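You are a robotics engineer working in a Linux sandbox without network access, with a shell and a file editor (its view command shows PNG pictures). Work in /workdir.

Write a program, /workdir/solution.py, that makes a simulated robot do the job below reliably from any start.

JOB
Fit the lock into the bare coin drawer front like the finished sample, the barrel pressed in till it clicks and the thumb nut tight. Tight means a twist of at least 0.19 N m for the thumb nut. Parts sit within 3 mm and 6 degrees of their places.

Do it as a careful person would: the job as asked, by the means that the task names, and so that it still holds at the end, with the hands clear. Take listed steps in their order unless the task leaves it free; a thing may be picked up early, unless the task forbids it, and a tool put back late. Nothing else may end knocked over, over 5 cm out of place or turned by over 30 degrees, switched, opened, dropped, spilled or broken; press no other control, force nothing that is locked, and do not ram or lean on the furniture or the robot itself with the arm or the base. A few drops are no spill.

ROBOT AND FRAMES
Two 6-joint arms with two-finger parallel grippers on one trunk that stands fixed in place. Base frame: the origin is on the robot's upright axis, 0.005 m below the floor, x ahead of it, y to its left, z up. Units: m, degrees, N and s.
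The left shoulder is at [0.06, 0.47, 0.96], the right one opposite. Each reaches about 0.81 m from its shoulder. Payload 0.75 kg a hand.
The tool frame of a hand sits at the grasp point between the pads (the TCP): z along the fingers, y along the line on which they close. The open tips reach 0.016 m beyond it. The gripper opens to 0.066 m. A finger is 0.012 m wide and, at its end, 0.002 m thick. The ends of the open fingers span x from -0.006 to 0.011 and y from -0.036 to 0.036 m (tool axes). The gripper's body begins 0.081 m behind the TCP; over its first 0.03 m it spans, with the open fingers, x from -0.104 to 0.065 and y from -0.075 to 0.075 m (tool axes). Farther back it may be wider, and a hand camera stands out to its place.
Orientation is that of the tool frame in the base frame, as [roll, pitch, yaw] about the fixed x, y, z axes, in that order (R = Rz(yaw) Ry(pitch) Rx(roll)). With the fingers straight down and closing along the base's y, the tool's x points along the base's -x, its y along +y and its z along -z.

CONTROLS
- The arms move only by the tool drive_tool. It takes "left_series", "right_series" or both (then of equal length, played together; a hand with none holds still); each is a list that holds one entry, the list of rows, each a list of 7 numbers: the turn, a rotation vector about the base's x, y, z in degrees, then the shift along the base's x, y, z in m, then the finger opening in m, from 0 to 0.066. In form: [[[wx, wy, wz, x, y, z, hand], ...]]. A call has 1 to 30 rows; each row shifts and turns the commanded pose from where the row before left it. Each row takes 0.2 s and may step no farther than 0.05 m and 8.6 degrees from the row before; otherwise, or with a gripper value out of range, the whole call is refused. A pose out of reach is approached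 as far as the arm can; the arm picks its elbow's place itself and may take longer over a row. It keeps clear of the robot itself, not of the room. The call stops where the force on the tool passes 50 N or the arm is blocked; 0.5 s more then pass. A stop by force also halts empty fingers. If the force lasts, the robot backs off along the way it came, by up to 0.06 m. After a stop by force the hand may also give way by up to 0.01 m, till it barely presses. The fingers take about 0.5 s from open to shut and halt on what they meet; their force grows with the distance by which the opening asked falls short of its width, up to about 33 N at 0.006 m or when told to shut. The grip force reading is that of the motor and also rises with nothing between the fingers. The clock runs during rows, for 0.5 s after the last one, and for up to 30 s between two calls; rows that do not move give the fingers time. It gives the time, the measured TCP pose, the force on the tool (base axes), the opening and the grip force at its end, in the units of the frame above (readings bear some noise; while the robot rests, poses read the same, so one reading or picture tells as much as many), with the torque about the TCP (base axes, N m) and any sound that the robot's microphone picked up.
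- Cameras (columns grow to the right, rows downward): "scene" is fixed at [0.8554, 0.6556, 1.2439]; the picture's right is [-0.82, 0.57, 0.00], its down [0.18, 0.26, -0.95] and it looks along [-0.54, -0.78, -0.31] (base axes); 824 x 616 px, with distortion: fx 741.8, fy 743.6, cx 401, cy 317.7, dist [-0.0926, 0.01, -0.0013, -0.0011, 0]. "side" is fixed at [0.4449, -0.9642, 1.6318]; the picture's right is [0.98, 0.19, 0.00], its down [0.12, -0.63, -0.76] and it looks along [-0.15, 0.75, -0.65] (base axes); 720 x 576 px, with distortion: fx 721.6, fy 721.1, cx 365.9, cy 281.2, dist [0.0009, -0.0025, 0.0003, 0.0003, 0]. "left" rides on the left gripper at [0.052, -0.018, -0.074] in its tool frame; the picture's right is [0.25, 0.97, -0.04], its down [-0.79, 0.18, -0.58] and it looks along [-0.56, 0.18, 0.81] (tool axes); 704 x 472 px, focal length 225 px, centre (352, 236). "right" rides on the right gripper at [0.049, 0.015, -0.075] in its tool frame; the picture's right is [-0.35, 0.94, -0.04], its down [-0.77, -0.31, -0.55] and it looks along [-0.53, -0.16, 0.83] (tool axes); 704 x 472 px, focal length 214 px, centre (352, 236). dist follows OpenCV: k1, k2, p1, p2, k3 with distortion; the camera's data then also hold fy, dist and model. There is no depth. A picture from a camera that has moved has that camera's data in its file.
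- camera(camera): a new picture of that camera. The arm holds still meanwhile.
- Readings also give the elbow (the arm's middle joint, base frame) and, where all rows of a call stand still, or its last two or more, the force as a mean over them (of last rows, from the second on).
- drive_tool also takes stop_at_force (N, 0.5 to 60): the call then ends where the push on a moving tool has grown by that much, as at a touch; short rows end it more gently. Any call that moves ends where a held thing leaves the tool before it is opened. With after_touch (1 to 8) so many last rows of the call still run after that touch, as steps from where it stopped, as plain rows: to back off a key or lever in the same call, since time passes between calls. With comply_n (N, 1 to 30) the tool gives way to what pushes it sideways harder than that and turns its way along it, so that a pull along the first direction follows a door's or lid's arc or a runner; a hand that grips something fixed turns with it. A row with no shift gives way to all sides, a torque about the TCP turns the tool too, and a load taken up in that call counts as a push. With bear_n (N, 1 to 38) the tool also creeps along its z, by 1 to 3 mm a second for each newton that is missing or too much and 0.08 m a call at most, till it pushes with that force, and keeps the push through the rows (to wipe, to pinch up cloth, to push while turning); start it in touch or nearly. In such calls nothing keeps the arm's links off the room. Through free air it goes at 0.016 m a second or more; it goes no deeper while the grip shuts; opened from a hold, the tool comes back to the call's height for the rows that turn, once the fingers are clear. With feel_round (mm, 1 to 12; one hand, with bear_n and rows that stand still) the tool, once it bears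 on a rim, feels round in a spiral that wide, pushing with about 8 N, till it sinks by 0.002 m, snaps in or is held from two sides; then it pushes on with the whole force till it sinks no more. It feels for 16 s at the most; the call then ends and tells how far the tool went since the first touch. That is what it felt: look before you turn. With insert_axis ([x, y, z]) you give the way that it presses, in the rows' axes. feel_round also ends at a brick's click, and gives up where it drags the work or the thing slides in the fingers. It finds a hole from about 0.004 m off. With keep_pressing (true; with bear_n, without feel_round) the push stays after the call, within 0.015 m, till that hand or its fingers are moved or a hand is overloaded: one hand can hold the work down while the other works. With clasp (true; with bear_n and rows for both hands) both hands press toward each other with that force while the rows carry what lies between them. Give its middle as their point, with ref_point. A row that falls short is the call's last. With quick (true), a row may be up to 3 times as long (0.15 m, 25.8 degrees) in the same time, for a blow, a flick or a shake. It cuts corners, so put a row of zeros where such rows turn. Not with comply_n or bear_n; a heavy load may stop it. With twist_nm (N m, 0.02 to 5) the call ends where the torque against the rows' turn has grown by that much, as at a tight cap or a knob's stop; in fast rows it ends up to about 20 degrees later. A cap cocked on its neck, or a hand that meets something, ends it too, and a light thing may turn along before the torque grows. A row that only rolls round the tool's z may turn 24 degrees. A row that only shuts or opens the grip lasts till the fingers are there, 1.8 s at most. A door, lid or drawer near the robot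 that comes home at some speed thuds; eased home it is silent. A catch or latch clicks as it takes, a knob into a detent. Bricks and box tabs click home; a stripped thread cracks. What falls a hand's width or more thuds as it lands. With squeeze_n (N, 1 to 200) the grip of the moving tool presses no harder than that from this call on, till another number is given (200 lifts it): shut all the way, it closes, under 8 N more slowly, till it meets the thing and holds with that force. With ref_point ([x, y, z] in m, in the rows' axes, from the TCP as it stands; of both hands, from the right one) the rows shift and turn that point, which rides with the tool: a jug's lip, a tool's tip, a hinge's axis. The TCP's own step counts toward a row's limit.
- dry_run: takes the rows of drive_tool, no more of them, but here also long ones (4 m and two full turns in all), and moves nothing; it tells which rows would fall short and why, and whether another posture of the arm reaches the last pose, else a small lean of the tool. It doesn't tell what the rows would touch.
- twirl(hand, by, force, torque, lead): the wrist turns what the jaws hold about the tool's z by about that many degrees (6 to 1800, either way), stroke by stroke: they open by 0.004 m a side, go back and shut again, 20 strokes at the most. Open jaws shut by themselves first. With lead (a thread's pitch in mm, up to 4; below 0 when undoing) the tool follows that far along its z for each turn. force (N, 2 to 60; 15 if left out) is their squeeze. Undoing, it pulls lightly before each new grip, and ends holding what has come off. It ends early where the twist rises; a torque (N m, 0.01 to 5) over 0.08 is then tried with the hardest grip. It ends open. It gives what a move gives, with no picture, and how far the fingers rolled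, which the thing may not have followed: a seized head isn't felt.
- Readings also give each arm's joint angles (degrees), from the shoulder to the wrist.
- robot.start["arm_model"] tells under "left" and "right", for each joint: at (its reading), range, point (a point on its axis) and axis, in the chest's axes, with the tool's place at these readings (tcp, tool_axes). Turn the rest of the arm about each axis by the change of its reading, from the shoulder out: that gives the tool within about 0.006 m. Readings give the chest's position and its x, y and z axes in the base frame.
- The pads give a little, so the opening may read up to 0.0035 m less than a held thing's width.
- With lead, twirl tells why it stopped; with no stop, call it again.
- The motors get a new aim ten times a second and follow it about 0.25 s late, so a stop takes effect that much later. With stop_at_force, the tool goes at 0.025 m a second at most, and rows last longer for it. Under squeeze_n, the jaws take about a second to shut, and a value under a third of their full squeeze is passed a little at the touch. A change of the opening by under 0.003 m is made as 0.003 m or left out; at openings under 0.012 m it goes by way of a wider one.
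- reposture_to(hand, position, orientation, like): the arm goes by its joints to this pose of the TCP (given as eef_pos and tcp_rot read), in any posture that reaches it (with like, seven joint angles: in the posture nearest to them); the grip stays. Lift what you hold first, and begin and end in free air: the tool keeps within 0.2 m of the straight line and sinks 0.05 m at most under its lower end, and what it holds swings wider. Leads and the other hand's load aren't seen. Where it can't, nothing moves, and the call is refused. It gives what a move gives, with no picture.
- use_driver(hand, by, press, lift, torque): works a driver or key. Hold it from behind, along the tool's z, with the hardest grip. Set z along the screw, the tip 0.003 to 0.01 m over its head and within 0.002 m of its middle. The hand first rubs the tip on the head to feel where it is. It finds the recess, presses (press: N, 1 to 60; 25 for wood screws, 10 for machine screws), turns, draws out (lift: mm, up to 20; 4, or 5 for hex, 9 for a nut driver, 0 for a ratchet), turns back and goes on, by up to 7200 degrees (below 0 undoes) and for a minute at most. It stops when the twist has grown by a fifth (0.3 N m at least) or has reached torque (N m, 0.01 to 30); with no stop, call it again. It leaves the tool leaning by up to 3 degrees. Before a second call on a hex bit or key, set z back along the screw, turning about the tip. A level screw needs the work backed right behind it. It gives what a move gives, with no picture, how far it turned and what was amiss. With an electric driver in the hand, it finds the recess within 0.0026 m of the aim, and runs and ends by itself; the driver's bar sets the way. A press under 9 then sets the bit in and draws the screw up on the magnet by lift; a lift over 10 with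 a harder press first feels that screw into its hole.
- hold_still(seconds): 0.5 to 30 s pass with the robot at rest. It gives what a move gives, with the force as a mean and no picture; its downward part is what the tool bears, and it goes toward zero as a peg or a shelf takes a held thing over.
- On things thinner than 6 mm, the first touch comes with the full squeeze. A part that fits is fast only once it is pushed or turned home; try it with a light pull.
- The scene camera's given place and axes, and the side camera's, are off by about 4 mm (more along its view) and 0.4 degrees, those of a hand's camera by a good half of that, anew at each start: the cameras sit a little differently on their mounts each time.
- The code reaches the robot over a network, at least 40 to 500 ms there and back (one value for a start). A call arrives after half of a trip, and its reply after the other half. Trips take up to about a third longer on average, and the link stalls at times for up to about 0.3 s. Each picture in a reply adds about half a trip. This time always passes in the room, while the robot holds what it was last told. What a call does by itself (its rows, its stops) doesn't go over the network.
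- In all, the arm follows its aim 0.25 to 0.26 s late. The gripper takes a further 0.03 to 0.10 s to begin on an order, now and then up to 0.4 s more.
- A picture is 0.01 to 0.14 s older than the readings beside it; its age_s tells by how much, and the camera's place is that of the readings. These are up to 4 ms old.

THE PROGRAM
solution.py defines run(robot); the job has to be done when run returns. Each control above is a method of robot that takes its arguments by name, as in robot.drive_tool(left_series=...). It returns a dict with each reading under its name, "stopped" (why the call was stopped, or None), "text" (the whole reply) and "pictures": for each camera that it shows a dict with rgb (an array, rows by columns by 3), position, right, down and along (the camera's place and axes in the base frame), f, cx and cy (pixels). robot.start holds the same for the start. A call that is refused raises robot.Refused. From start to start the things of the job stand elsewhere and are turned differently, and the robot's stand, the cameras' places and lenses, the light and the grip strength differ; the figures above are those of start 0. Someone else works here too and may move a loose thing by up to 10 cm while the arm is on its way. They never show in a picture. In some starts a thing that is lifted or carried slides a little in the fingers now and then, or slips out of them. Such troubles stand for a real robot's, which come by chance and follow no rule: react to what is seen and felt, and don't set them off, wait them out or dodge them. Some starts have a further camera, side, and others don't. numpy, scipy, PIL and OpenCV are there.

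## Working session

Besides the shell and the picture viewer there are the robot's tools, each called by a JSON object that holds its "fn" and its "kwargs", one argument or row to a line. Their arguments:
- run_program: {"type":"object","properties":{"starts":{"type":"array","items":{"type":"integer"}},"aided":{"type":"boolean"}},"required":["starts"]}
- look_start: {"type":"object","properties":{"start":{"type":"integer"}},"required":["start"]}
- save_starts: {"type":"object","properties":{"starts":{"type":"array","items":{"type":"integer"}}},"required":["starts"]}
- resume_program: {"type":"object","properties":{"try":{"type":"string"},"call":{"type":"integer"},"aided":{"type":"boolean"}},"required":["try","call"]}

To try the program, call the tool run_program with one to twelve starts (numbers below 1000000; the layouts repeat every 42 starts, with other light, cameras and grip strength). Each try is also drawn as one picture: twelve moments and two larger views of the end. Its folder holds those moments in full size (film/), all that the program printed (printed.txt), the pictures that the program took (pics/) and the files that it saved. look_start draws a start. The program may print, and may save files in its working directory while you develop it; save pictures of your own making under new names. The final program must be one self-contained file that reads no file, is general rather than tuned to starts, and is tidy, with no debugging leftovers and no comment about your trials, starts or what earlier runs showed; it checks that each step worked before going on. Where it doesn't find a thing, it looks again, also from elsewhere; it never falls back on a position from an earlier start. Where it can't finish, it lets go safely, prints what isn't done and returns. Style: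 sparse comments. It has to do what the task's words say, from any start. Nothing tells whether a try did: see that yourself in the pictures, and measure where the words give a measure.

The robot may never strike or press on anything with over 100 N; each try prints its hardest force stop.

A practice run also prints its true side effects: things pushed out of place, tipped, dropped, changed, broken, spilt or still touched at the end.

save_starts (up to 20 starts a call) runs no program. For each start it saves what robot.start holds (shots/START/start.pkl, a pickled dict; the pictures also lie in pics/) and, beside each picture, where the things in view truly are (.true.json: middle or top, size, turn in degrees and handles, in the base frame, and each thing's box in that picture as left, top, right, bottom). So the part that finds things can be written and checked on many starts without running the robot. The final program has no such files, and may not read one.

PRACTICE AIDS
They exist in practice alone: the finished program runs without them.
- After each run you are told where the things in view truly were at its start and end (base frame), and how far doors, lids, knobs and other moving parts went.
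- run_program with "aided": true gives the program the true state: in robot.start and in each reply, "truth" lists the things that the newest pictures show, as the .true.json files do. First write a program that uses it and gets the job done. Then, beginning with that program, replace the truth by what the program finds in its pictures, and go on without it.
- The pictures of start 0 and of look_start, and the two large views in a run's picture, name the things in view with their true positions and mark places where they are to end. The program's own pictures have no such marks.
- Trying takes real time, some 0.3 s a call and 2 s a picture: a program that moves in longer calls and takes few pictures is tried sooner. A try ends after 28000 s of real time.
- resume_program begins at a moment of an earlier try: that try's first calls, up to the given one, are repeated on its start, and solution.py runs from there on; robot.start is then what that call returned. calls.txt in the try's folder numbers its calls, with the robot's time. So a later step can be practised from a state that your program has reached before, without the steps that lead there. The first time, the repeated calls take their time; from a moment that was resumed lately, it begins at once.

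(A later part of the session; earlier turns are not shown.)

```bash
cd /workdir && cat src/a_geo.py src/b_vision.py
```

```text
"""Fit the lock into the coin drawer front: barrel, two bars, cam and thumb nut.

Outline models of the parts are matched to the pictures. A Kalman filter over these
matches holds the parts' poses together with the errors of the arms and cameras.
Lengths are in mm and angles in radians.
"""
from collections import namedtuple

import cv2
import numpy as np
from scipy.ndimage import maximum_filter1d
from scipy.spatial import ConvexHull
from scipy.spatial.transform import Rotation

DEG = np.pi / 180
UP = np.array([0.0, 0.0, 1.0])
norm = np.linalg.norm

# The lock's design at nominal size; its true scale is measured.
PLATE_TOP = 12.0
HOLE_FLOOR = 4.5
LUG_TOP = 16.5
GUIDE_Y = 27.2
PIN_X = -31.1
PIN_TOP = 21.4
BAR_TOP = 11.0
SHOULDER = 19.2
BOSS_TOP = 24.8
STUD_TOP = 40.0
CAM_TOP = 5.6
NUT_TOP = 14.0
THREAD_START = 35.5
THREAD_END = 29.7
BOARD_TOP = 12.0
TRAY_FLOOR = 4.8
TRAY_RIM = 14.0
RAIL_TOP = 12.5
TIP = np.array([3.0, 0.0, 16.5])


# ---------------------------------------------------------------- geometry

def rot(vector):
    return cv2.Rodrigues(np.asarray(vector, float))[0]


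def rotvec(R):
    return Rotation.from_matrix(R).as_rotvec()


def pose(R=np.eye(3), p=(0, 0, 0)):
    T = np.eye(4)
    T[:3, :3], T[:3, 3] = R, p
    return T


def flat(x=0, y=0, z=0, yaw=0):
    return pose(rot(UP * yaw), (x, y, z))


def twist(v):
    return pose(rot(v[:3]), v[3:])


def inv(T):
    return np.linalg.inv(T)


def apply(T, points):
    return np.asarray(points) @ T[:3, :3].T + T[:3, 3]


def heading(T):
    return np.arctan2(T[1, 0], T[0, 0])


def adjoint(T):
    A = np.zeros((6, 6))
    A[:3, :3] = A[3:, 3:] = T[:3, :3]
    A[3:, :3] = np.cross(T[:3, 3], T[:3, :3].T).T
    return A


def ramp(value, low, high):
    return np.clip((value - low) / (high - low), 0, 1)


def grid(centre, radius, step):
    line = np.arange(-(radius // step), radius // step + 1) * step
    return np.array([(centre[0] + x, centre[1] + y, 0) for x in line for y in line])


def cross2(a, b):
    return a[..., 0] * b[..., 1] - a[..., 1] * b[..., 0]


def rect(length, width, x=0, y=0):
    return np.array([[-1, -1], [1, -1], [1, 1], [-1, 1]]) * (length / 2, width / 2) + (x, y)


def circle(diameter, x=0, y=0, n=12):
    a = np.arange(n) * 2 * np.pi / n
    return np.c_[np.cos(a), np.sin(a)] * diameter / 2 + (x, y)


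def walls(outline):
    along = np.roll(outline, -1, 0) - outline
    out = np.c_[along[:, 1], -along[:, 0]] / norm(along, axis=1)[:, None]
    return np.c_[out, np.zeros(len(out)), -(out * outline).sum(1)]


class Shape:
    """Convex solids, with points sampled along the edges that show in pictures."""

    def __init__(self):
        self.samples = np.zeros((0, 7))  # point, half step along the edge, free margin needed
        self.solids = []
        self.cylinders = []

    def line(self, a, b, margin=0):
        a, b = np.array(a, float), np.array(b, float)
        length = norm(b - a)
        n = max(1, round(min(length / 2, 6 + length / 5)))
        rows = [[*(a + (b - a) * (i + 0.5) / n), *((b - a) / n / 2), margin] for i in range(n)]
        self.samples = np.r_[self.samples, rows]

    def ring(self, outline, z, margin=0):
        for a, b in zip(outline, np.roll(outline, -1, 0)):
            self.line((*a, z), (*b, z), margin)
        return self

    def prism(self, outline, low, high, holes=(), foot=True, margin=0):
        for z in (low, high) if foot else (high,):
            for ring in (outline, *holes):
                self.ring(ring, z, margin)
        if len(outline) > 8:
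            centre = outline.mean(0)
            self.cylinders.append((centre, norm(outline[:2].mean(0) - centre), low, high))
        else:
            for corner in outline:
                self.line((*corner, low), (*corner, high), margin)
        planes = np.r_[walls(outline), [[0, 0, 1, -high], [0, 0, -1, low]]]
        self.solids.append((planes, [walls(hole) for hole in holes]))
        return self

    def hull(self, points):
        self.solids.append((np.unique(ConvexHull(points).equations.round(5), axis=0), []))
        return self

    def taper(self, foot, top, low, high):
        return self.ring(top, high).hull([(*p, low) for p in foot] + [(*p, high) for p in top])

    def edges(self, eye):
        rows = [self.samples]
        for centre, radius, low, high in self.cylinders:
            d = eye[:2] - centre
            spread = np.arccos(min(radius / norm(d), 0.999))
            for a in np.arctan2(d[1], d[0]) + np.array([-spread, spread]):
                x, y = centre + radius * np.array([np.cos(a), np.sin(a)])
                step = (high - low) / 6
                rows.append([[x, y, low + step * (i + 0.5), 0, 0, step / 2, 0] for i in range(6)])
        return np.concatenate(rows)

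    def hides(self, points, eye, grow):
        hidden = np.zeros(len(points), bool)
        rays = eye - points
        for planes, holes in self.solids:
            rate = rays @ planes[:, :3].T + 1e-9
            t = (grow - points @ planes[:, :3].T - planes[:, 3]) / rate
            enter = np.where(rate < 0, t, 0).max(1, initial=0)
            leave = np.where(rate > 0, t, 1).min(1, initial=1)
            hit = enter < leave
            for hole in holes:
                ends = points + rays * np.stack([enter, leave])[..., None]
                hit &= (ends @ hole[:, :3].T + hole[:, 3] + grow > 0).any((0, 2))
            hidden |= hit
        return hidden

    def gaps(self, points):
        """For each solid, about how near the nearest of the points (last but one axis) comes."""
        return np.array([(points @ p[:, :3].T + p[:, 3]).max(-1).min(-1) for p, _ in self.solids])


def front_shape():
    shape = Shape().prism(rect(120, 87.8), HOLE_FLOOR, PLATE_TOP, [rect(22, 22)], foot=False)
    shape.ring(rect(21.3, 21.3), HOLE_FLOOR + 0.4)
    for side in (1, -1):
        for x in (-1.5, 53.9):
            for y in (GUIDE_Y - 8, GUIDE_Y + 8):
                shape.prism(rect(8.3, 2.4, side * x, side * y), PLATE_TOP, LUG_TOP, margin=6)
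        shape.prism(rect(2.4, 18.5, -9.8 * side, GUIDE_Y * side), PLATE_TOP, LUG_TOP, margin=6)
    return shape


def barrel_shape():
    boss, stud = rect(11.1, 11.1), circle(5.8)
    shape = Shape().prism(rect(20.3, 20.3), 0.5, SHOULDER)
    shape.prism(boss, SHOULDER, 23.1).taper(boss, rect(9.2, 9.2), 23.1, BOSS_TOP)
    return shape.prism(stud, BOSS_TOP, 38.8).taper(stud, circle(4.3), 38.8, STUD_TOP)


def bar_shape():
    outline = np.array([[-39, -5.8], [35.1, -5.8], [39, -1.9], [39, 1.9], [35.1, 5.8], [-39, 5.8]])
    pin = circle(5.8, PIN_X)
    shape = Shape().prism(outline, 0.5, BAR_TOP).prism(pin, BAR_TOP, 16.9)
    return shape.taper(pin, circle(3.7, PIN_X), 16.9, PIN_TOP)


def cam_shape():
    holes = [rect(12, 12), circle(8.15, GUIDE_Y), circle(8.15, -GUIDE_Y)]
    return Shape().prism(rect(74.3, 21.8), 0.4, CAM_TOP, holes)


def nut_shape(z=0):
    return Shape().prism(circle(25.7, n=36), z + 3.3, z + NUT_TOP, [circle(6.3)])


def sample_shape():
    shape = nut_shape(BOARD_TOP + THREAD_END)
    for diameter, top in ((190, 0), (150, PLATE_TOP + BAR_TOP), (78, THREAD_END)):
        shape.hull([(*p, z) for p in circle(diameter) for z in (0, BOARD_TOP + top)])
    return shape


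def finger_shape(opening):
    shape = Shape()
    for side in (1, -1):
        def place(points):
            return (np.array(points) + (0, opening / 2, 0)) * (1, side, 1)
        tip = place([(x, y, 15) for y in (0.05, 2.73) for x in (7.48, -1.48)])
        root = place([(x, y, -45) for y in (5.96, 28.94) for x in (19.88, -23.27)])
        for a, b in ((tip[0], tip[1]), (tip[1], tip[0]), (tip[1], root[1]),
                     (tip[2], 0.4 * tip[2] + 0.6 * root[2])):
            shape.line(a, b)
        shape.hull(np.r_[tip, root])
        knuckle = ((19.9, -45), (28, -52), (30, -58), (27, -63), (-18, -63), (-23.3, -45.1))
        shape.hull(place([(x, y, z) for x, z in knuckle for y in (6.5, 32)]))
    return shape


# ---------------------------------------------------------------- pictures

def camera_pose(picture):
    u, _, v = np.linalg.svd(np.array([picture[k] for k in ("right", "down", "along")]).T)
    return pose(u @ v, np.array(picture["position"]) * 1000)


def sample(image, pixels):
    pixels = pixels.astype(np.float32)
    return cv2.remap(image, pixels[..., 0], pixels[..., 1], cv2.INTER_LINEAR,
                     borderMode=cv2.BORDER_REPLICATE)


def edge_field(image):
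    """Edge directions as doubled angles, with a strength that hardly depends on contrast."""
    gx, gy = cv2.Sobel(image, cv2.CV_32F, 1, 0) / 8, cv2.Sobel(image, cv2.CV_32F, 0, 1) / 8
    mean = np.full((1, 3), 1 / 3)
    xx, yy, xy = (cv2.transform(p, mean) for p in (gx * gx, gy * gy, gx * gy))
    power = xx + yy
    return (xx - yy + 2j * xy) / (power + 9 + 0.3 * cv2.GaussianBlur(power, (0, 0), 3))


def patches(mask):
    """The convex hulls of the large patches in a mask."""
    mask = cv2.medianBlur(mask.astype(np.uint8), 5)
    found = cv2.findContours(mask, cv2.RETR_EXTERNAL, cv2.CHAIN_APPROX_SIMPLE)[0]
    return [cv2.fillConvexPoly(0 * mask, cv2.convexHull(c), 1) for c in found if cv2.contourArea(c) > 2000]


def direction_bins(vectors):
    return np.round(np.arctan2(vectors[:, 1], vectors[:, 0]) * 8 / np.pi).astype(int) % 8


class View:
    """One picture. Poses are those of a shape in the camera's frame, with its scale."""

    def __init__(self, picture, camera):
        self.camera = camera
        self.focal = np.array([picture["f"], picture.get("fy", picture["f"])], np.float32)
        self.centre = np.array([picture["cx"], picture["cy"]], np.float32) - 0.5
        rgb = np.asarray(picture["rgb"], np.uint8)
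        if "dist" in picture:
            K = np.r_[np.c_[np.diag(self.focal), self.centre], [UP]]
            rgb = cv2.undistort(rgb, K, np.array(picture["dist"], float))
        self.image = cv2.GaussianBlur(rgb.astype(np.float32), (0, 0), 0.6)
        self.size = np.array(rgb.shape[1::-1])
        self.maps = {}
        logs = np.log(self.image[::8, ::8].reshape(-1, 3) + 15)
        r, g, b = np.median(logs[logs.min(1) >= np.percentile(logs.min(1), 85)], axis=0)
        self.cast = np.clip(r - g - 0.02, -0.08, 0.08), np.clip(g - b - 0.09, -0.08, 0.08), g

    def project(self, points):
        return points[..., :2] / np.maximum(points[..., 2:], 1) * self.focal + self.centre

    def shows(self, points, others=()):
        pixels = self.project(points)
        clear = (points[:, 2] > 10) & ((pixels > 3) & (pixels < self.size - 4)).all(1)
        for shape, T, grow in others:
            back = inv(T)
            clear[clear] = ~shape.hides(apply(back, points[clear]), back[:3, 3], grow)
        return clear

    def visible(self, shape, T, others=()):
        edges = shape.edges(inv(T)[:3, 3])
        edges = edges[self.shows(apply(T, edges[:, :3]), [(shape, T, -0.25), *others])]
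        points = apply(T, edges[:, :3])
        along = self.project(apply(T, edges[:, :3] + edges[:, 3:6])) - self.project(points)
        return edges, points, along

    def outline(self, shape, T, others=()):
        """The usable edge samples, their normals in the picture and the free room beside them."""
        edges, points, along = self.visible(shape, T, others)
        pixels = self.project(points)
        length = norm(along, axis=1) + 1e-9
        normals = np.c_[-along[:, 1], along[:, 0]] / length[:, None]
        between = pixels[None] - pixels[:, None]
        slant = cross2(normals[:, None], along[None]) + 1e-12
        gap = cross2(between, along[None]) / slant
        meets = abs(cross2(between, normals[:, None]) / slant) < 1.1
        room = np.stack([np.where(meets & (s * gap > 0.4), s * gap, 99).min(1, initial=99)
                         for s in (-1, 1)], axis=1)
        needed = np.maximum(3.5, edges[:, 6] * self.focal[0] / points[:, 2])
        keep = (room.max(1) > needed) & (length > 0.4)
        return edges[keep], normals[keep], room[keep]

    def match(self, pixels, normals, room, reach):
        """Offset and quality of the best edge along each normal, with quiet picture beside it."""
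        steps = np.arange(-reach - 7, reach + 7.01, 0.5)
        lines = pixels[:, None] + normals[:, None] * steps[:, None]
        along = np.c_[normals[:, 1], -normals[:, 0]][:, None]
        strips = sum(sample(self.image, lines + k * along) for k in (-1.5, -0.5, 0.5, 1.5)) / 4
        slope = norm(strips[:, 2:] - strips[:, :-2], axis=2) / 1.73
        steps = steps[14:-14]

        def at(k):
            return slope[:, 13 + k:13 + k + len(steps)]
        before, here, after = at(-1), at(0), at(1)
        busy = np.max([at(sign * k) * (room[:, [side]] > k / 2 + 1.5)
                       for side, sign in enumerate((-1, 1)) for k in range(3, 13)], axis=0)
        near = maximum_filter1d(slope, 11, axis=1)[:, 13:-13]
        quality = here ** 2 / (0.75 * here ** 2 + 1.5 * busy ** 2 + 0.25 * near ** 2 + 16)
        quality *= (here >= before) & (here > after)
        best = np.arange(len(pixels)), (quality * np.exp(-(steps / reach) ** 2)).argmax(1)
        bend = np.minimum(before - 2 * here + after, -1e-6)
        return steps[best[1]] + np.clip(0.25 * (before - after) / bend, -1, 1)[best], quality[best]

    def refine(self, shape, T, spread, others, x):
        """Fit the twist x of prior covariance spread; gives score, x and its information."""
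        prior = inv(spread)
        for step, reach in enumerate((4, 3, 2, 2)):
            if step % 2 == 0:
                edges, normals, room = self.outline(shape, T @ twist(x), others)
            if len(edges) < 10:
                return 0.0, x, np.zeros((6, 6))

            def pixels(v):
                return self.project(apply(T @ twist(v), edges[:, :3]))
            now = pixels(x)
            offset, quality = self.match(now, normals, room, reach)
            J = np.array([((pixels(x + d) - now) * normals).sum(1) for d in np.eye(6) * 1e-4]).T * 1e4
            for _ in range(4):
                weight = quality / (1 + (offset / (0.3 * reach)) ** 2) * 250 / (len(edges) + 80)
                information = J.T @ (J * weight[:, None])
                change = np.linalg.solve(information + prior, J.T @ (weight * offset) - prior @ x)
                x, offset = x + change, offset - J @ change
        score = (quality * (abs(offset) < 1)).sum() / (len(edges) + 5) - 0.002 * x @ prior @ x
        return score, x, information

    def support(self, points, bins, blur):
        """Mean strength of edges that run the right way near the points, less those across them."""
        if not self.maps:
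            field = edge_field(self.image)
            turned = ((field * complex(np.exp(-0.25j * np.pi * b))).real for b in range(8))
            self.maps[0] = [(127 * np.maximum(m, 0) ** 2).astype(np.uint8) for m in turned]
        if blur not in self.maps:
            maps = np.array([cv2.GaussianBlur(cv2.dilate(m, np.ones((blur, blur))), (0, 0), blur / 2)
                             for m in self.maps[0]], np.int8)
            maps[:, [0, -1]] = maps[:, :, [0, -1]] = 0
            self.maps[blur] = maps - np.roll(maps, 4, 0) // 2
        u, v = (np.clip(points[..., i] / points[..., 2] * self.focal[i] + (self.centre[i] + 0.5),
                        0, int(self.size[i]) - 1).astype(int) for i in (0, 1))
        return self.maps[blur][bins, v, u].mean(-1) / 127

    def colour(self, name, points):
        """How well the picture has the named colour at the points, from 0 to 1."""
        rgb = sample(self.image, self.project(points.reshape(len(points), -1, 3)))
        r, g, b = np.moveaxis(np.log(rgb + 15), -1, 0).reshape(3, *points.shape[:-1])
        red, yellow, light = r - g - self.cast[0], g - b - self.cast[1], g - self.cast[2]
        if name == "red":
            return ramp(red, 0.35, 0.55) * ramp(red - yellow, -0.1, 0.1)
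        if name == "brass":
            return ramp(yellow, 0.3, 0.5) * ramp(red - yellow, -0.1, -0.3) * ramp(red, -0.4, -0.2)
        if name == "green":
            return ramp(red, 0, -0.2) * ramp(yellow, -0.05, 0.05)
        grey = ramp(np.hypot(red, yellow), 0.33, 0.18)
        return grey * ramp(light, -0.15, -0.4) if name == "dark" else grey

    def scan(self, part, T, shifts):
        """Coarse scores of a part at pose T moved by each of the shifts."""
        edges, points, along = self.visible(part.shape, T)
        plain = np.flatnonzero(edges[:, 6] == 0)
        if len(plain) < 15:
            return np.zeros(len(shifts))
        some = plain[::len(plain) // 80 + 1]
        seen = (points[some] + shifts[:, None]).astype(np.float32)
        fits = self.colour(part.colour, apply(T, part.skin) + shifts[:, None]).mean(1)
        return self.support(seen, (direction_bins(along[some]) + 4) % 8, 5) * (0.3 + 0.7 * fits)

    def guesses(self, shape, T, spread, others, rng):
        """Starting twists for refine, from a coarse-to-fine particle search."""
        edges, normals, _ = self.outline(shape, T, others)
        if len(edges) < 10:
            return []
        some = rng.permutation(len(edges))[:160]
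        points = edges[some, :3].astype(np.float32)
        bins = direction_bins(normals[some])
        root = np.linalg.cholesky(spread)
        now = self.project(apply(T, points))
        J = np.array([(self.project(apply(T @ twist(d), points)) - now).ravel()
                      for d in root.T * 1e-3]) * 1e3
        motion = J @ J.T / len(points)
        scatter = np.sqrt(np.trace(motion))
        count = int(np.clip(120 * scatter, 300, 1500))
        swarm = rng.normal(size=(2 * count, 6)) * 1.2
        for blur, step, keep in ((7, 6, 100), (7, 4, 80), (5, 3, 60), (5, 2, 50),
                                 (3, 1.5, 40), (3, 1, 30), (1, 0.7, 20), (1, 0.5, 20)):
            if step > max(scatter, 1):
                continue
            x = swarm @ root.T
            R = (T[:3, :3] @ Rotation.from_rotvec(x[:, :3]).as_matrix()).astype(np.float32)
            seen = points @ R.transpose(0, 2, 1) + apply(T, x[:, None, 3:]).astype(np.float32)
            score = self.support(seen, bins, blur) - 0.002 * (swarm ** 2).sum(1)
            best = swarm[np.argsort(-score)[:keep]]
            jitter = np.linalg.cholesky(inv(3 * motion / step ** 2 + 2 * np.eye(6)))
            swarm = np.r_[best, rng.choice(best, count) + rng.normal(size=(count, 6)) @ jitter.T]
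        rival = norm((best - best[0]) @ J, axis=1).argmax()
        return [root @ best[0], root @ best[rival], np.zeros(6)]
```

```bash
cd /workdir && cat src/c_scene.py src/d_arm.py src/dev.py
```

```text
# ---------------------------------------------------------------- estimation

Fit = namedtuple("Fit", "score twist information jacobian spread", defaults=[None] * 4)
SEEN = 0.32


def sigmas(tilt, turn, across, height):
    return np.diag([tilt * DEG, tilt * DEG, turn * DEG, across, across, height])


class Frame:
    """A pose relative to a parent frame, with six entries in the filter's state."""

    def __init__(self, name, shape=None):
        self.name, self.shape = name, shape
        self.parent, self.local, self.slot = None, np.eye(4), None

    def world(self):
        return self.parent.world() @ self.local if self.parent else self.local

    def twists(self):
        return adjoint(self.world())

    def correct(self, change):
        self.local = self.local @ twist(change)


class Part(Frame):
    """A part with its origin in the middle of its foot and its length along x."""

    def __init__(self, name, shape, colour, size, symmetry):
        super().__init__(name, shape)
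        self.colour, self.size, self.symmetry = colour, np.array(size), symmetry
        self.seen_in_hand = False
        self.skin = (grid((0, 0), 1, 1) + UP) * self.size * (0.36, 0.3, 0.9)
        self.turns = [flat(yaw=2 * np.pi * i / symmetry) for i in range(symmetry)]


class Scene:
    """Kalman filter over all frames and the lock's scale (state entry 0)."""

    def __init__(self):
        self.scale = 1.0
        self.frames = []
        self.cov = np.array([[0.04 ** 2]])
        self.rng = np.random.default_rng(0)

    def put(self, frame, parent, local, sigma):
        if frame.slot is None:
            frame.slot = slice(len(self.cov), len(self.cov) + 6)
            self.cov = np.pad(self.cov, (0, 6))
            self.frames.append(frame)
        frame.parent, frame.local = parent, local
        self.cov[frame.slot] = self.cov[:, frame.slot] = 0
        self.loosen(frame, sigma)
        return frame

    def loosen(self, frame, sigma):
        self.cov[frame.slot, frame.slot] += sigma @ sigma.T

    def transform(self, frame, A):
        """Replace the frame's errors by A times the whole state's."""
        self.cov[frame.slot] = A @ self.cov
        self.cov[:, frame.slot] = self.cov @ A.T

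    def tie(self, view, frame):
        """Note that the frame's place on its plane was read off this view and shares its errors."""
        T, J, _ = self.predict(view, frame)
        ray = inv(T)[:3, 3]
        J[:, frame.slot.start + 2:frame.slot.start + 5] = 0
        A = np.eye(len(self.cov))[frame.slot]
        A[2] -= J[2]
        A[3:5] -= (J[3:5] - np.outer(ray[:2] / ray[2], J[5])) * self.scale
        self.transform(frame, A)

    def turn_round(self, frame):
        half = flat(yaw=np.pi)
        frame.local = frame.local @ half
        self.transform(frame, adjoint(half) @ np.eye(len(self.cov))[frame.slot])

    def fade(self, frame, kept, sigma):
        """Let a passing error decay toward zero."""
        frame.local = twist(kept * np.r_[rotvec(frame.local[:3, :3]), frame.local[:3, 3]])
        self.cov[frame.slot] *= kept
        self.cov[:, frame.slot] *= kept
        self.loosen(frame, sigma * np.sqrt(1 - kept ** 2))

    def jacobian(self, frame):
        J = np.zeros((6, len(self.cov)))
        while frame:
            J[:, frame.slot] = frame.twists()
            frame = frame.parent
        return J

    def sized(self, frame):
        k = self.scale if isinstance(frame, Part) else 1
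        return frame.world() @ np.diag([k, k, k, 1])

    def occluders(self, view, but=None):
        back = inv(view.camera.world())
        return [(f.shape, back @ self.sized(f), 0.5 if isinstance(f, Part) else 1.0)
                for f in self.frames if f.shape and f.parent and f is not but]

    def predict(self, view, frame):
        """The frame's pose in the view, its derivative by the state and its covariance."""
        T = inv(view.camera.world()) @ self.sized(frame)
        J = adjoint(inv(frame.world())) @ (self.jacobian(frame) - self.jacobian(view.camera))
        if isinstance(frame, Part):
            J[3:] /= self.scale
            J[3:, 0] = inv(T)[:3, 3]
        return T, J, J @ self.cov @ J.T + sigmas(0.2, 0.15, 0.15, 0.25) ** 2

    def match(self, view, frame, jump=np.zeros((6, 6))):
        T, J, spread = self.predict(view, frame)
        spread = spread + jump @ jump.T
        others = self.occluders(view, frame)
        args = frame.shape, T, spread, others
        fits = [view.refine(*args, x) for x in view.guesses(*args, self.rng)]
        if not fits:
            return Fit(0.0)
        score, x, information = max(fits, key=lambda fit: fit[0])
        if isinstance(frame, Part):
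            skin = apply(T @ twist(x), frame.skin)
            shown = view.shows(skin, others)
            if shown.any():
                score *= ramp(view.colour(frame.colour, skin[shown]).mean(), -0.2, 0.35)
        return Fit(score, x, information, J, spread)

    def observe(self, view, frame, jump=None, fresh=True):
        """Match the frame's shape and update the filter. With jump it may have moved by that much.

        A view that is not fresh repeats an earlier one and counts only if it shows such a move.
        """
        fit = self.match(view, frame)
        if jump is not None:
            moved = self.match(view, frame, jump)
            if moved.score > max(fit.score + 0.06, SEEN):
                self.loosen(frame, np.repeat([[1], [self.scale]], 3, 0) * jump)
                fit, fresh = moved, True
        if fit.score < SEEN or not fresh:
            return fit.score >= SEEN
        gain = self.cov @ fit.jacobian.T @ inv(fit.spread)
        self.cov -= gain @ (fit.spread - inv(inv(fit.spread) + fit.information)) @ gain.T
        self.cov = (self.cov + self.cov.T) / 2
        change = gain @ fit.twist
        self.scale *= np.exp(change[0])
        for other in self.frames:
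            other.correct(change[other.slot])
        return True


# ---------------------------------------------------------------- arms

class Arm(Frame):
    """One arm. As a frame it is the tool pose from the joint readings plus their estimated offsets."""

    JOINTS = [0, 1, 3, 4, 5, 6]
    REACH = 592.0  # shoulder to wrist, a little short of stretched out
    TOUCH = 7.0  # N, more than friction explains
    STIFFNESS = np.array([43, 265, 227, 10, 37, 10]) * 1e3  # N mm per radian
    SLACK = sigmas(0.35, 0.3, 0.7, 0.7)

    def __init__(self, robot, side, scene):
        super().__init__(side)
        self.robot, self.scene = robot, scene
        start, model = robot.start, robot.start["arm_model"][side]
        self.zero = np.radians(model["at"])[self.JOINTS]
        self.points = (np.array(model["point"])[self.JOINTS] + start["chest position"]) * 1000
        axes = np.array(model["axis"])[self.JOINTS]
        self.axes = axes / norm(axes, axis=1)[:, None]
        self.shoulder = self.points[1]
        self.home = self.aim = self.tool_reading(start)
        self.wrist = apply(inv(self.home), self.points[4])
        self.joints, self.offsets = self.zero, np.zeros(6)
        self.opening, self.sounds, self.parked = 66.0, [], False
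        scene.put(self, None, self.home, np.diag([0.7, 0.8, 1.2, 2, 2.5, 2.5]) * DEG)
        self.tool = scene.put(Frame(side + " fingers"), self, np.eye(4), self.SLACK)
        mount = inv(self.home) @ camera_pose(start["pictures"][side])
        self.camera = scene.put(Frame(side), self.tool, mount, sigmas(0.25, 0.25, 2, 3))
        self.update(start)

    def forward(self, joints):
        """The tool pose and the twist of each joint about the base's origin."""
        T, twists = np.eye(4), np.zeros((2, 6, 3))
        for i, (axis, point, angle) in enumerate(zip(self.axes, self.points, joints - self.zero)):
            twists[:, i] = T[:3, :3] @ axis, apply(T, point)
            R = rot(axis * angle)
            T = T @ pose(R, point - R @ point)
        return T @ self.home, np.c_[twists[0], np.cross(twists[1], twists[0])].T

    def inverse(self, goal, joints=None):
        if joints is None:
            out, home = ((apply(T, self.wrist) - self.shoulder)[:2] for T in (goal, self.home))
            swing = np.arctan2(cross2(home, out), home @ out) * self.axes[0, 2]
            joints = np.array([self.zero[0] + swing, 0.5, 1.1, 0, 1.5, self.roll(goal)])
        weight = np.array([200, 200, 200, 1, 1, 1])
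        for _ in range(50):
            T, twists = self.forward(joints)
            rest = inv(T) @ goal
            error = np.r_[rotvec(rest[:3, :3]), rest[:3, 3]] * weight
            if norm(error) < 0.02:
                break
            J = adjoint(inv(T)) @ twists * weight[:, None]
            step = np.linalg.solve(J.T @ J + 4 * np.eye(6), J.T @ error)
            joints = joints + step * min(1, 0.3 / abs(step).max())
        return joints

    def wrist_vector(self, poses):
        return poses[..., :3, :3] @ self.wrist + poses[..., :3, 3] - self.shoulder

    def roll(self, poses):
        """The last joint's angle, roughly: zero with the camera toward the shoulder."""
        back = -self.wrist_vector(poses) * (1, 1, 0)
        x, y = ((back * poses[..., :3, i]).sum(-1) for i in (0, 1))
        return np.arctan2(-y, x) * np.sign(self.axes[5] @ self.home[:3, 2])

    def within_reach(self, T):
        out = self.wrist_vector(T)
        excess = norm(out[:2]) - np.sqrt(max((self.REACH + 6) ** 2 - out[2] ** 2, 1))
        return flat(*(-max(excess, 0) * out[:2] / norm(out[:2]))) @ T

    def twists(self):
        return self.joint_twists

    def correct(self, change):
        self.offsets = self.offsets + change
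        self.local, self.joint_twists = self.forward(self.joints + self.offsets)

    def tool_reading(self, reply):
        R = Rotation.from_euler("xyz", reply[self.name + "_tcp_rot"], degrees=True).as_matrix()
        return pose(R, np.array(reply[self.name + "_eef_pos"]) * 1000)

    def update(self, reply):
        self.reading = self.tool_reading(reply)
        self.width = reply[self.name + "_width"] * 1000
        # Joint friction shows mostly as a force along the arm, so take the part across it.
        out = self.wrist_vector(self.reading)[:2]
        self.load = np.r_[-0.2 * out / norm(out), 1] @ reply[self.name + "_contact_force"]
        self.torque = -self.reading[:3, 2] @ reply[self.name + "_moment"]
        self.sounds += [line for line in reply["text"].splitlines() if line.startswith("heard")]
        joints = self.inverse(self.reading, np.radians(reply[self.name + "_joint angles"])[self.JOINTS])
        self.scene.fade(self.tool, 0.95 * np.exp(-3 * norm(joints - self.joints)), self.SLACK)
        self.scene.loosen(self, np.eye(6) * 0.1 * DEG * np.sqrt(norm(joints - self.joints)))
        self.joints = joints
        self.correct(0)
        self.tool.shape = finger_shape(self.width)

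    def drive(self, aims, opening=None, **options):
        """Play a list of commanded poses, one row each or more where the step is long."""
        if opening is not None:
            self.opening = float(np.clip(opening, 0, 66))
        rows = []
        for aim in aims:
            turn = rotvec(aim[:3, :3] @ self.aim[:3, :3].T) / DEG
            shift = (aim[:3, 3] - self.aim[:3, 3]) / 1000
            n = int(max(norm(turn) / 8.4, norm(shift) / 0.048)) + 1
            rows += [np.r_[turn / n, shift / n, self.opening / 1000].tolist()] * n
            self.aim = aim
        for i in range(0, len(rows), 30):
            reply = self.robot.drive_tool(**{self.name + "_series": [rows[i:i + 30]]}, **options)
            self.update(reply)
            if reply["stopped"] or "at its end" in reply["text"]:
                self.aim = self.reading
                return reply["stopped"] or "a joint is at its end"
            if "out of reach" in reply["text"] and norm(self.aim - self.reading) > 25:
                self.aim = self.reading
        return None

    def grip(self, opening):
        self.drive([self.aim] * 2, opening)

    def as_read(self, goal):
        """What the arm reads when its tool is truly at goal."""
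        joints = self.inverse(self.within_reach(goal @ inv(self.tool.local)))
        return self.forward(joints - self.offsets)[0]

    def recall(self, low, high, share=0.0):
        """The command cannot be read back: in free air, pull its record toward the measured pose."""
        lag = self.aim[:3, 3] - self.reading[:3, 3]
        lean = rotvec(self.reading[:3, :3] @ self.aim[:3, :3].T)
        lag = np.r_[lag[:2] * (1 - share), np.clip(lag[2], low, high)]
        self.aim = pose(rot(share * lean) @ self.aim[:3, :3], self.reading[:3, 3] + lag)

    def move(self, goal, opening=None, step=35):
        """A straight move through free air that ends up to about a centimetre too high."""
        self.parked = False
        target = self.as_read(goal)
        for _ in range(3):
            begin = self.aim[:3, 3]
            way = target[:3, 3] - self.reading[:3, 3]
            end = self.within_reach(flat(z=6 if way[2] < -norm(way[:2]) else 13) @ target)
            first, last = self.inverse(self.aim, self.joints), self.inverse(end)
            last[5] = np.clip(last[5], -170 * DEG, 170 * DEG)
            turn = max(abs(last - first).max(), norm(rotvec(end[:3, :3] @ self.aim[:3, :3].T)))
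            n = int(max(norm(way) / step, turn / (7 * DEG))) + 1
            path = [pose(self.forward(first + (last - first) * s)[0][:3, :3],
                         begin + (end[:3, 3] - begin) * s)
                    for s in np.cumsum([0.5] + [1] * (n - 1) + [0.35, 0.15]) / n]
            if self.drive([self.within_reach(T) for T in path], opening):
                return False
            if abs(self.load) > self.TOUCH + 2:
                break
            self.recall(-6, 15, 0.5)
            if self.reading[2, 3] > target[2, 3] - 6:
                break
        return True

    def rise(self, height, opening=None):
        return self.move(flat(z=height) @ self.tool.world(), opening, step=14)

    def nudge(self, shift, turn=np.zeros(3), about=None):
        """A small shift, and turn about a point. The command never strays far sideways."""
        lever = np.zeros(3) if about is None else self.tool.world()[:3, 3] - about
        step = shift + rot(turn) @ lever - lever
        lag = (self.aim - self.reading)[:2, 3]
        step[:2] -= lag * max(1 - 4 / (norm(lag) + 1e-9), 0)
        lean = rotvec(self.aim[:3, :3] @ self.reading[:3, :3].T)
        turn = turn - lean * max(1 - 1.5 * DEG / (norm(lean) + 1e-9), 0)
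        n = int(norm(step) / 5) + 1
        return self.drive([pose(rot(turn * s) @ self.aim[:3, :3], self.aim[:3, 3] + step * s)
                           for s in np.arange(1, n + 1) / n])

    def give(self, joints, point):
        """How far the joints yield for each newton that presses down at the point."""
        return self.forward(joints)[1].T @ np.r_[np.cross(UP, point), -UP] / self.STIFFNESS

    def press(self, more):
        """Add to the downward push without adding a sideways one."""
        joints = self.inverse(self.aim, self.joints)
        step = more * self.give(self.joints, apply(self.reading, TIP))
        n = int(abs(more) / 3) + 1
        return self.drive([self.forward(joints + step * (i + 1) / n)[0] for i in range(n)])

    def bear(self, force):
        for _ in range(5):
            if abs(force - self.load) < 3 or self.press(np.clip(force - self.load, -9, 9)):
                break

    def relax(self):
        first, last = self.inverse(self.aim, self.joints), self.inverse(flat(z=1) @ self.reading, self.joints)
        n = int(abs(self.load) / 8) + 1
        self.drive([self.forward(first + (last - first) * min((i + 1) / n, 1))[0] for i in range(n + 1)])

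    def guide(self, frame, point, goal, height, tolerance, steps=12, overshoot=99):
        """Steer a point of the tool or its load over the goal and down to a height above it.

        Ends early at a touch. Gives the point's offset from the goal.
        """
        for step in range(steps + 1):
            here = apply(frame.world(), point)
            offset = here - apply(goal, point)
            turn = rotvec(goal[:3, :3] @ frame.world()[:3, :3].T)
            miss, drop = norm(offset[:2]), offset[2] - height
            aligned = miss < tolerance and norm(turn) < 2 * DEG * tolerance
            if step == steps or (step and self.load > self.TOUCH) or (aligned and -overshoot < drop < 1):
                return offset
            if drop > 11:
                drop -= 8
            elif drop <= -overshoot:
                drop = -4
            else:
                drop = np.clip(drop, 1.5, 3) if drop >= 1 and miss < 2 * tolerance + 0.5 else 0
            if self.nudge(np.r_[-offset[:2] * (0.7 if miss < 4 else 0.9), -drop], 0.8 * turn, here):
                return apply(frame.world(), point) - apply(goal, point)
            if apply(frame.world(), point)[2] < here[2] - 2 and 0 < self.load < 4.5:
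                self.recall(-4, 4)

    def tip(self):
        return apply(self.tool.world(), TIP)

    def effort(self, poses):
        """How awkward it is to work at these tool poses; 1000 or more is impossible."""
        reach = norm(self.wrist_vector(poses) + 20 * UP, axis=-1)
        tilt = np.arccos(np.clip(-poses[..., 2, 2], -1, 1))
        roll = abs(self.roll(poses))
        return ((tilt / (18 * DEG)) ** 2 + 3 * ramp(reach, 565, self.REACH) ** 2
                + 0.1 * roll + 3 * ramp(roll, 145 * DEG, 162 * DEG) ** 2
                + 1000 * ((reach > self.REACH) | (roll > 162 * DEG)))


# ================================================================ DEV ONLY
import pickle, os, time, sys, traceback
np.set_printoptions(precision=1, suppress=True, linewidth=220, floatmode="fixed")
cv2.setNumThreads(1)
DEV = dict(n=0, job=None, log=None, truth={}, calls=0, max=1200, wall=2700, t0=time.time())
def log(*a):
    if DEV["log"] is None: DEV["log"] = open("log.txt", "w", buffering=1)
    print("#%d" % DEV["n"], *a, file=DEV["log"])
class Spy:
    def __init__(s, robot): s.r = robot; s.start = robot.start; s.Refused = robot.Refused
    def __getstate__(s): return {}
    def __getattr__(s, name):
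        if name.startswith("__") or name == "r": raise AttributeError(name)
        def call(**kw):
            DEV["calls"] += 1
            if DEV["calls"] > DEV["max"] or time.time() - DEV["t0"] > DEV["wall"]: raise SystemExit("watchdog")
            if name == "camera" or DEV.get("dirty"): save("after")
            DEV["dirty"] = name == "camera"
            r = getattr(s.r, name)(**kw); DEV["n"] += 1; DEV["last"] = r
            if r.get("truth"): DEV["truth"] = r["truth"]
            if name == "camera":
                c = dict(r["pictures"][kw["camera"]]); c["rgb"] = cv2.imencode(".png", c["rgb"], [cv2.IMWRITE_PNG_COMPRESSION, 0])[1]; pickle.dump((kw["camera"], c), open("ck/%03d.pic" % DEV["n"], "wb"))
            elif name != "dry_run":
                h = kw.get("hand") or ("left" if "left_series" in kw else "right")
                extra = [l for l in r["text"].split("\n") if not l.startswith(("left_", "right_", "clock", "chest", "left joints", "right joints", "stops so far"))]
                with open("dump.pkl", "ab") as f: pickle.dump((DEV["n"], h, [a for a in DEV["job"].arms if a.name == h][0].aim, kw, {k: v for k, v in r.items() if k.startswith(h) or k in ("stopped", "clock")}, extra), f)
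                fs = [f.name for f in traceback.extract_stack()[-5:-1] if f.name not in ("drive", "g")][-2:]
                log("   ", "/".join(fs), "t%.0f" % r["clock"], np.array(r[h + "_eef_pos"]) * 1000, "lag", [a for a in DEV["job"].arms if a.name == h][0].aim[:3, 3] - np.array(r[h + "_eef_pos"]) * 1000, "F", np.array(r[h + "_contact_force"]), "M", r[h + "_moment"][2], "w%.1f" % (r[h + "_width"] * 1000), "g%.0f" % r[h + "_gripper_force"], *(["!!", r["stopped"], extra] if extra or r["stopped"] else []))
            return r
        return call
def save(tag):
    if DEV["job"] is not None:
        os.makedirs("ck", exist_ok=True)
        import gzip, io
        class P(pickle.Pickler):
            def persistent_id(s, o):
                if isinstance(o, type) and o.__name__ in GLOBALS and GLOBALS[o.__name__] is o and o.__name__ not in ("Rotation",): return o.__name__
                if isinstance(o, View): return "None"
        with gzip.open("ck/%03d.pkl" % DEV["n"], "wb", 1) as f: P(f).dump(DEV["job"])
def restore(path):
    import gzip
    class U(pickle.Unpickler):
        def persistent_load(s, n): return GLOBALS.get(n)
    return U(gzip.open(path)).load()
def resumed(robot, run, n):
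    job = restore("/workdir/runs/%s/ck/%03d.pkl" % (run, n)); spy = Spy(robot); job.robot = spy
    for a in job.arms: a.robot = spy
    DEV.update(job=job, n=n); return job
_observe, _match = Scene.observe, Scene.match
def _mat(self, *a):
    f = _match(self, *a); DEV.setdefault("scores", []).append(f.score); return f
def _obs(self, view, frame, jump=None):
    DEV["scores"] = []; a = inv(view.camera.world()) @ frame.world(); s = _observe(self, view, frame, jump)
    d = inv(a) @ inv(view.camera.world()) @ frame.world()
    log("      see", view.camera.name, frame.name, "/".join("%.2f" % x for x in DEV["scores"]), *(["d", rotvec(d[:3, :3]) / DEG, d[:3, 3], "k%.3f" % self.scale] if s else ["--"]))
    return s
Scene.observe, Scene.match = _obs, _mat
def rel(job, p):
    T = inv(job.front.world()) @ p.world(); return np.r_[T[:3, 3]/job.scene.scale, rotvec((flat(yaw=-heading(T))@T)[:3, :3])[:2]/DEG, heading(T)/DEG]
def _wrap(name):
    f = getattr(Job, name, None)
    def g(self, *a, **k):
        t = time.process_time(); ps = [x for x in a if isinstance(x, Part)]; names = [x.name for x in a if isinstance(x, Frame)]
        if name != "look": log(">>", name, *names)
        r = f(self, *a, **k); p = ps[0] if ps else None
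        if name == "look":
            for p in ps:
                if p is not self.front and p.parent and self.front.parent and norm(rel(self, p)[:2]) < 70: log("rel", p.name, rel(self, p))
            if DEV["truth"] and self.nut in self.fitted: log("TRUE", *["%s %s %.0f" % (t["name"][-6:], np.array(t["centre"]) * 1000, t["yaw"]) for t in DEV["truth"] if t["name"] in ("thumb nut", "bare coin drawer front")], *["%s %.0f/%.0f" % (t["name"][5:], t["yaw"], t["tilt"]) for t in DEV["truth"] if t["name"] in ("lock cam", "lock barrel")])
        else: log("<<", name, *names, r if isinstance(r, (bool, str, np.bool_)) else "", *([p.world()[:3, 3], "%.0f" % (heading(p.world())/DEG)] if p and p.parent else []), *(["rel", rel(self, p)] if p and p.parent is self.front else []), "cpu %.1f" % (time.process_time()-t))
        return r
    if f: setattr(Job, name, g)
for _n in "survey find search pick set_down insert look tighten fit plan stroke draw_near inspect".split(): _wrap(_n)
_Job = Job.__init__
def _init(self, robot):
    _Job(self, robot if isinstance(robot, Spy) else Spy(robot)); DEV["job"] = self
Job.__init__ = _init
GLOBALS = globals()
```

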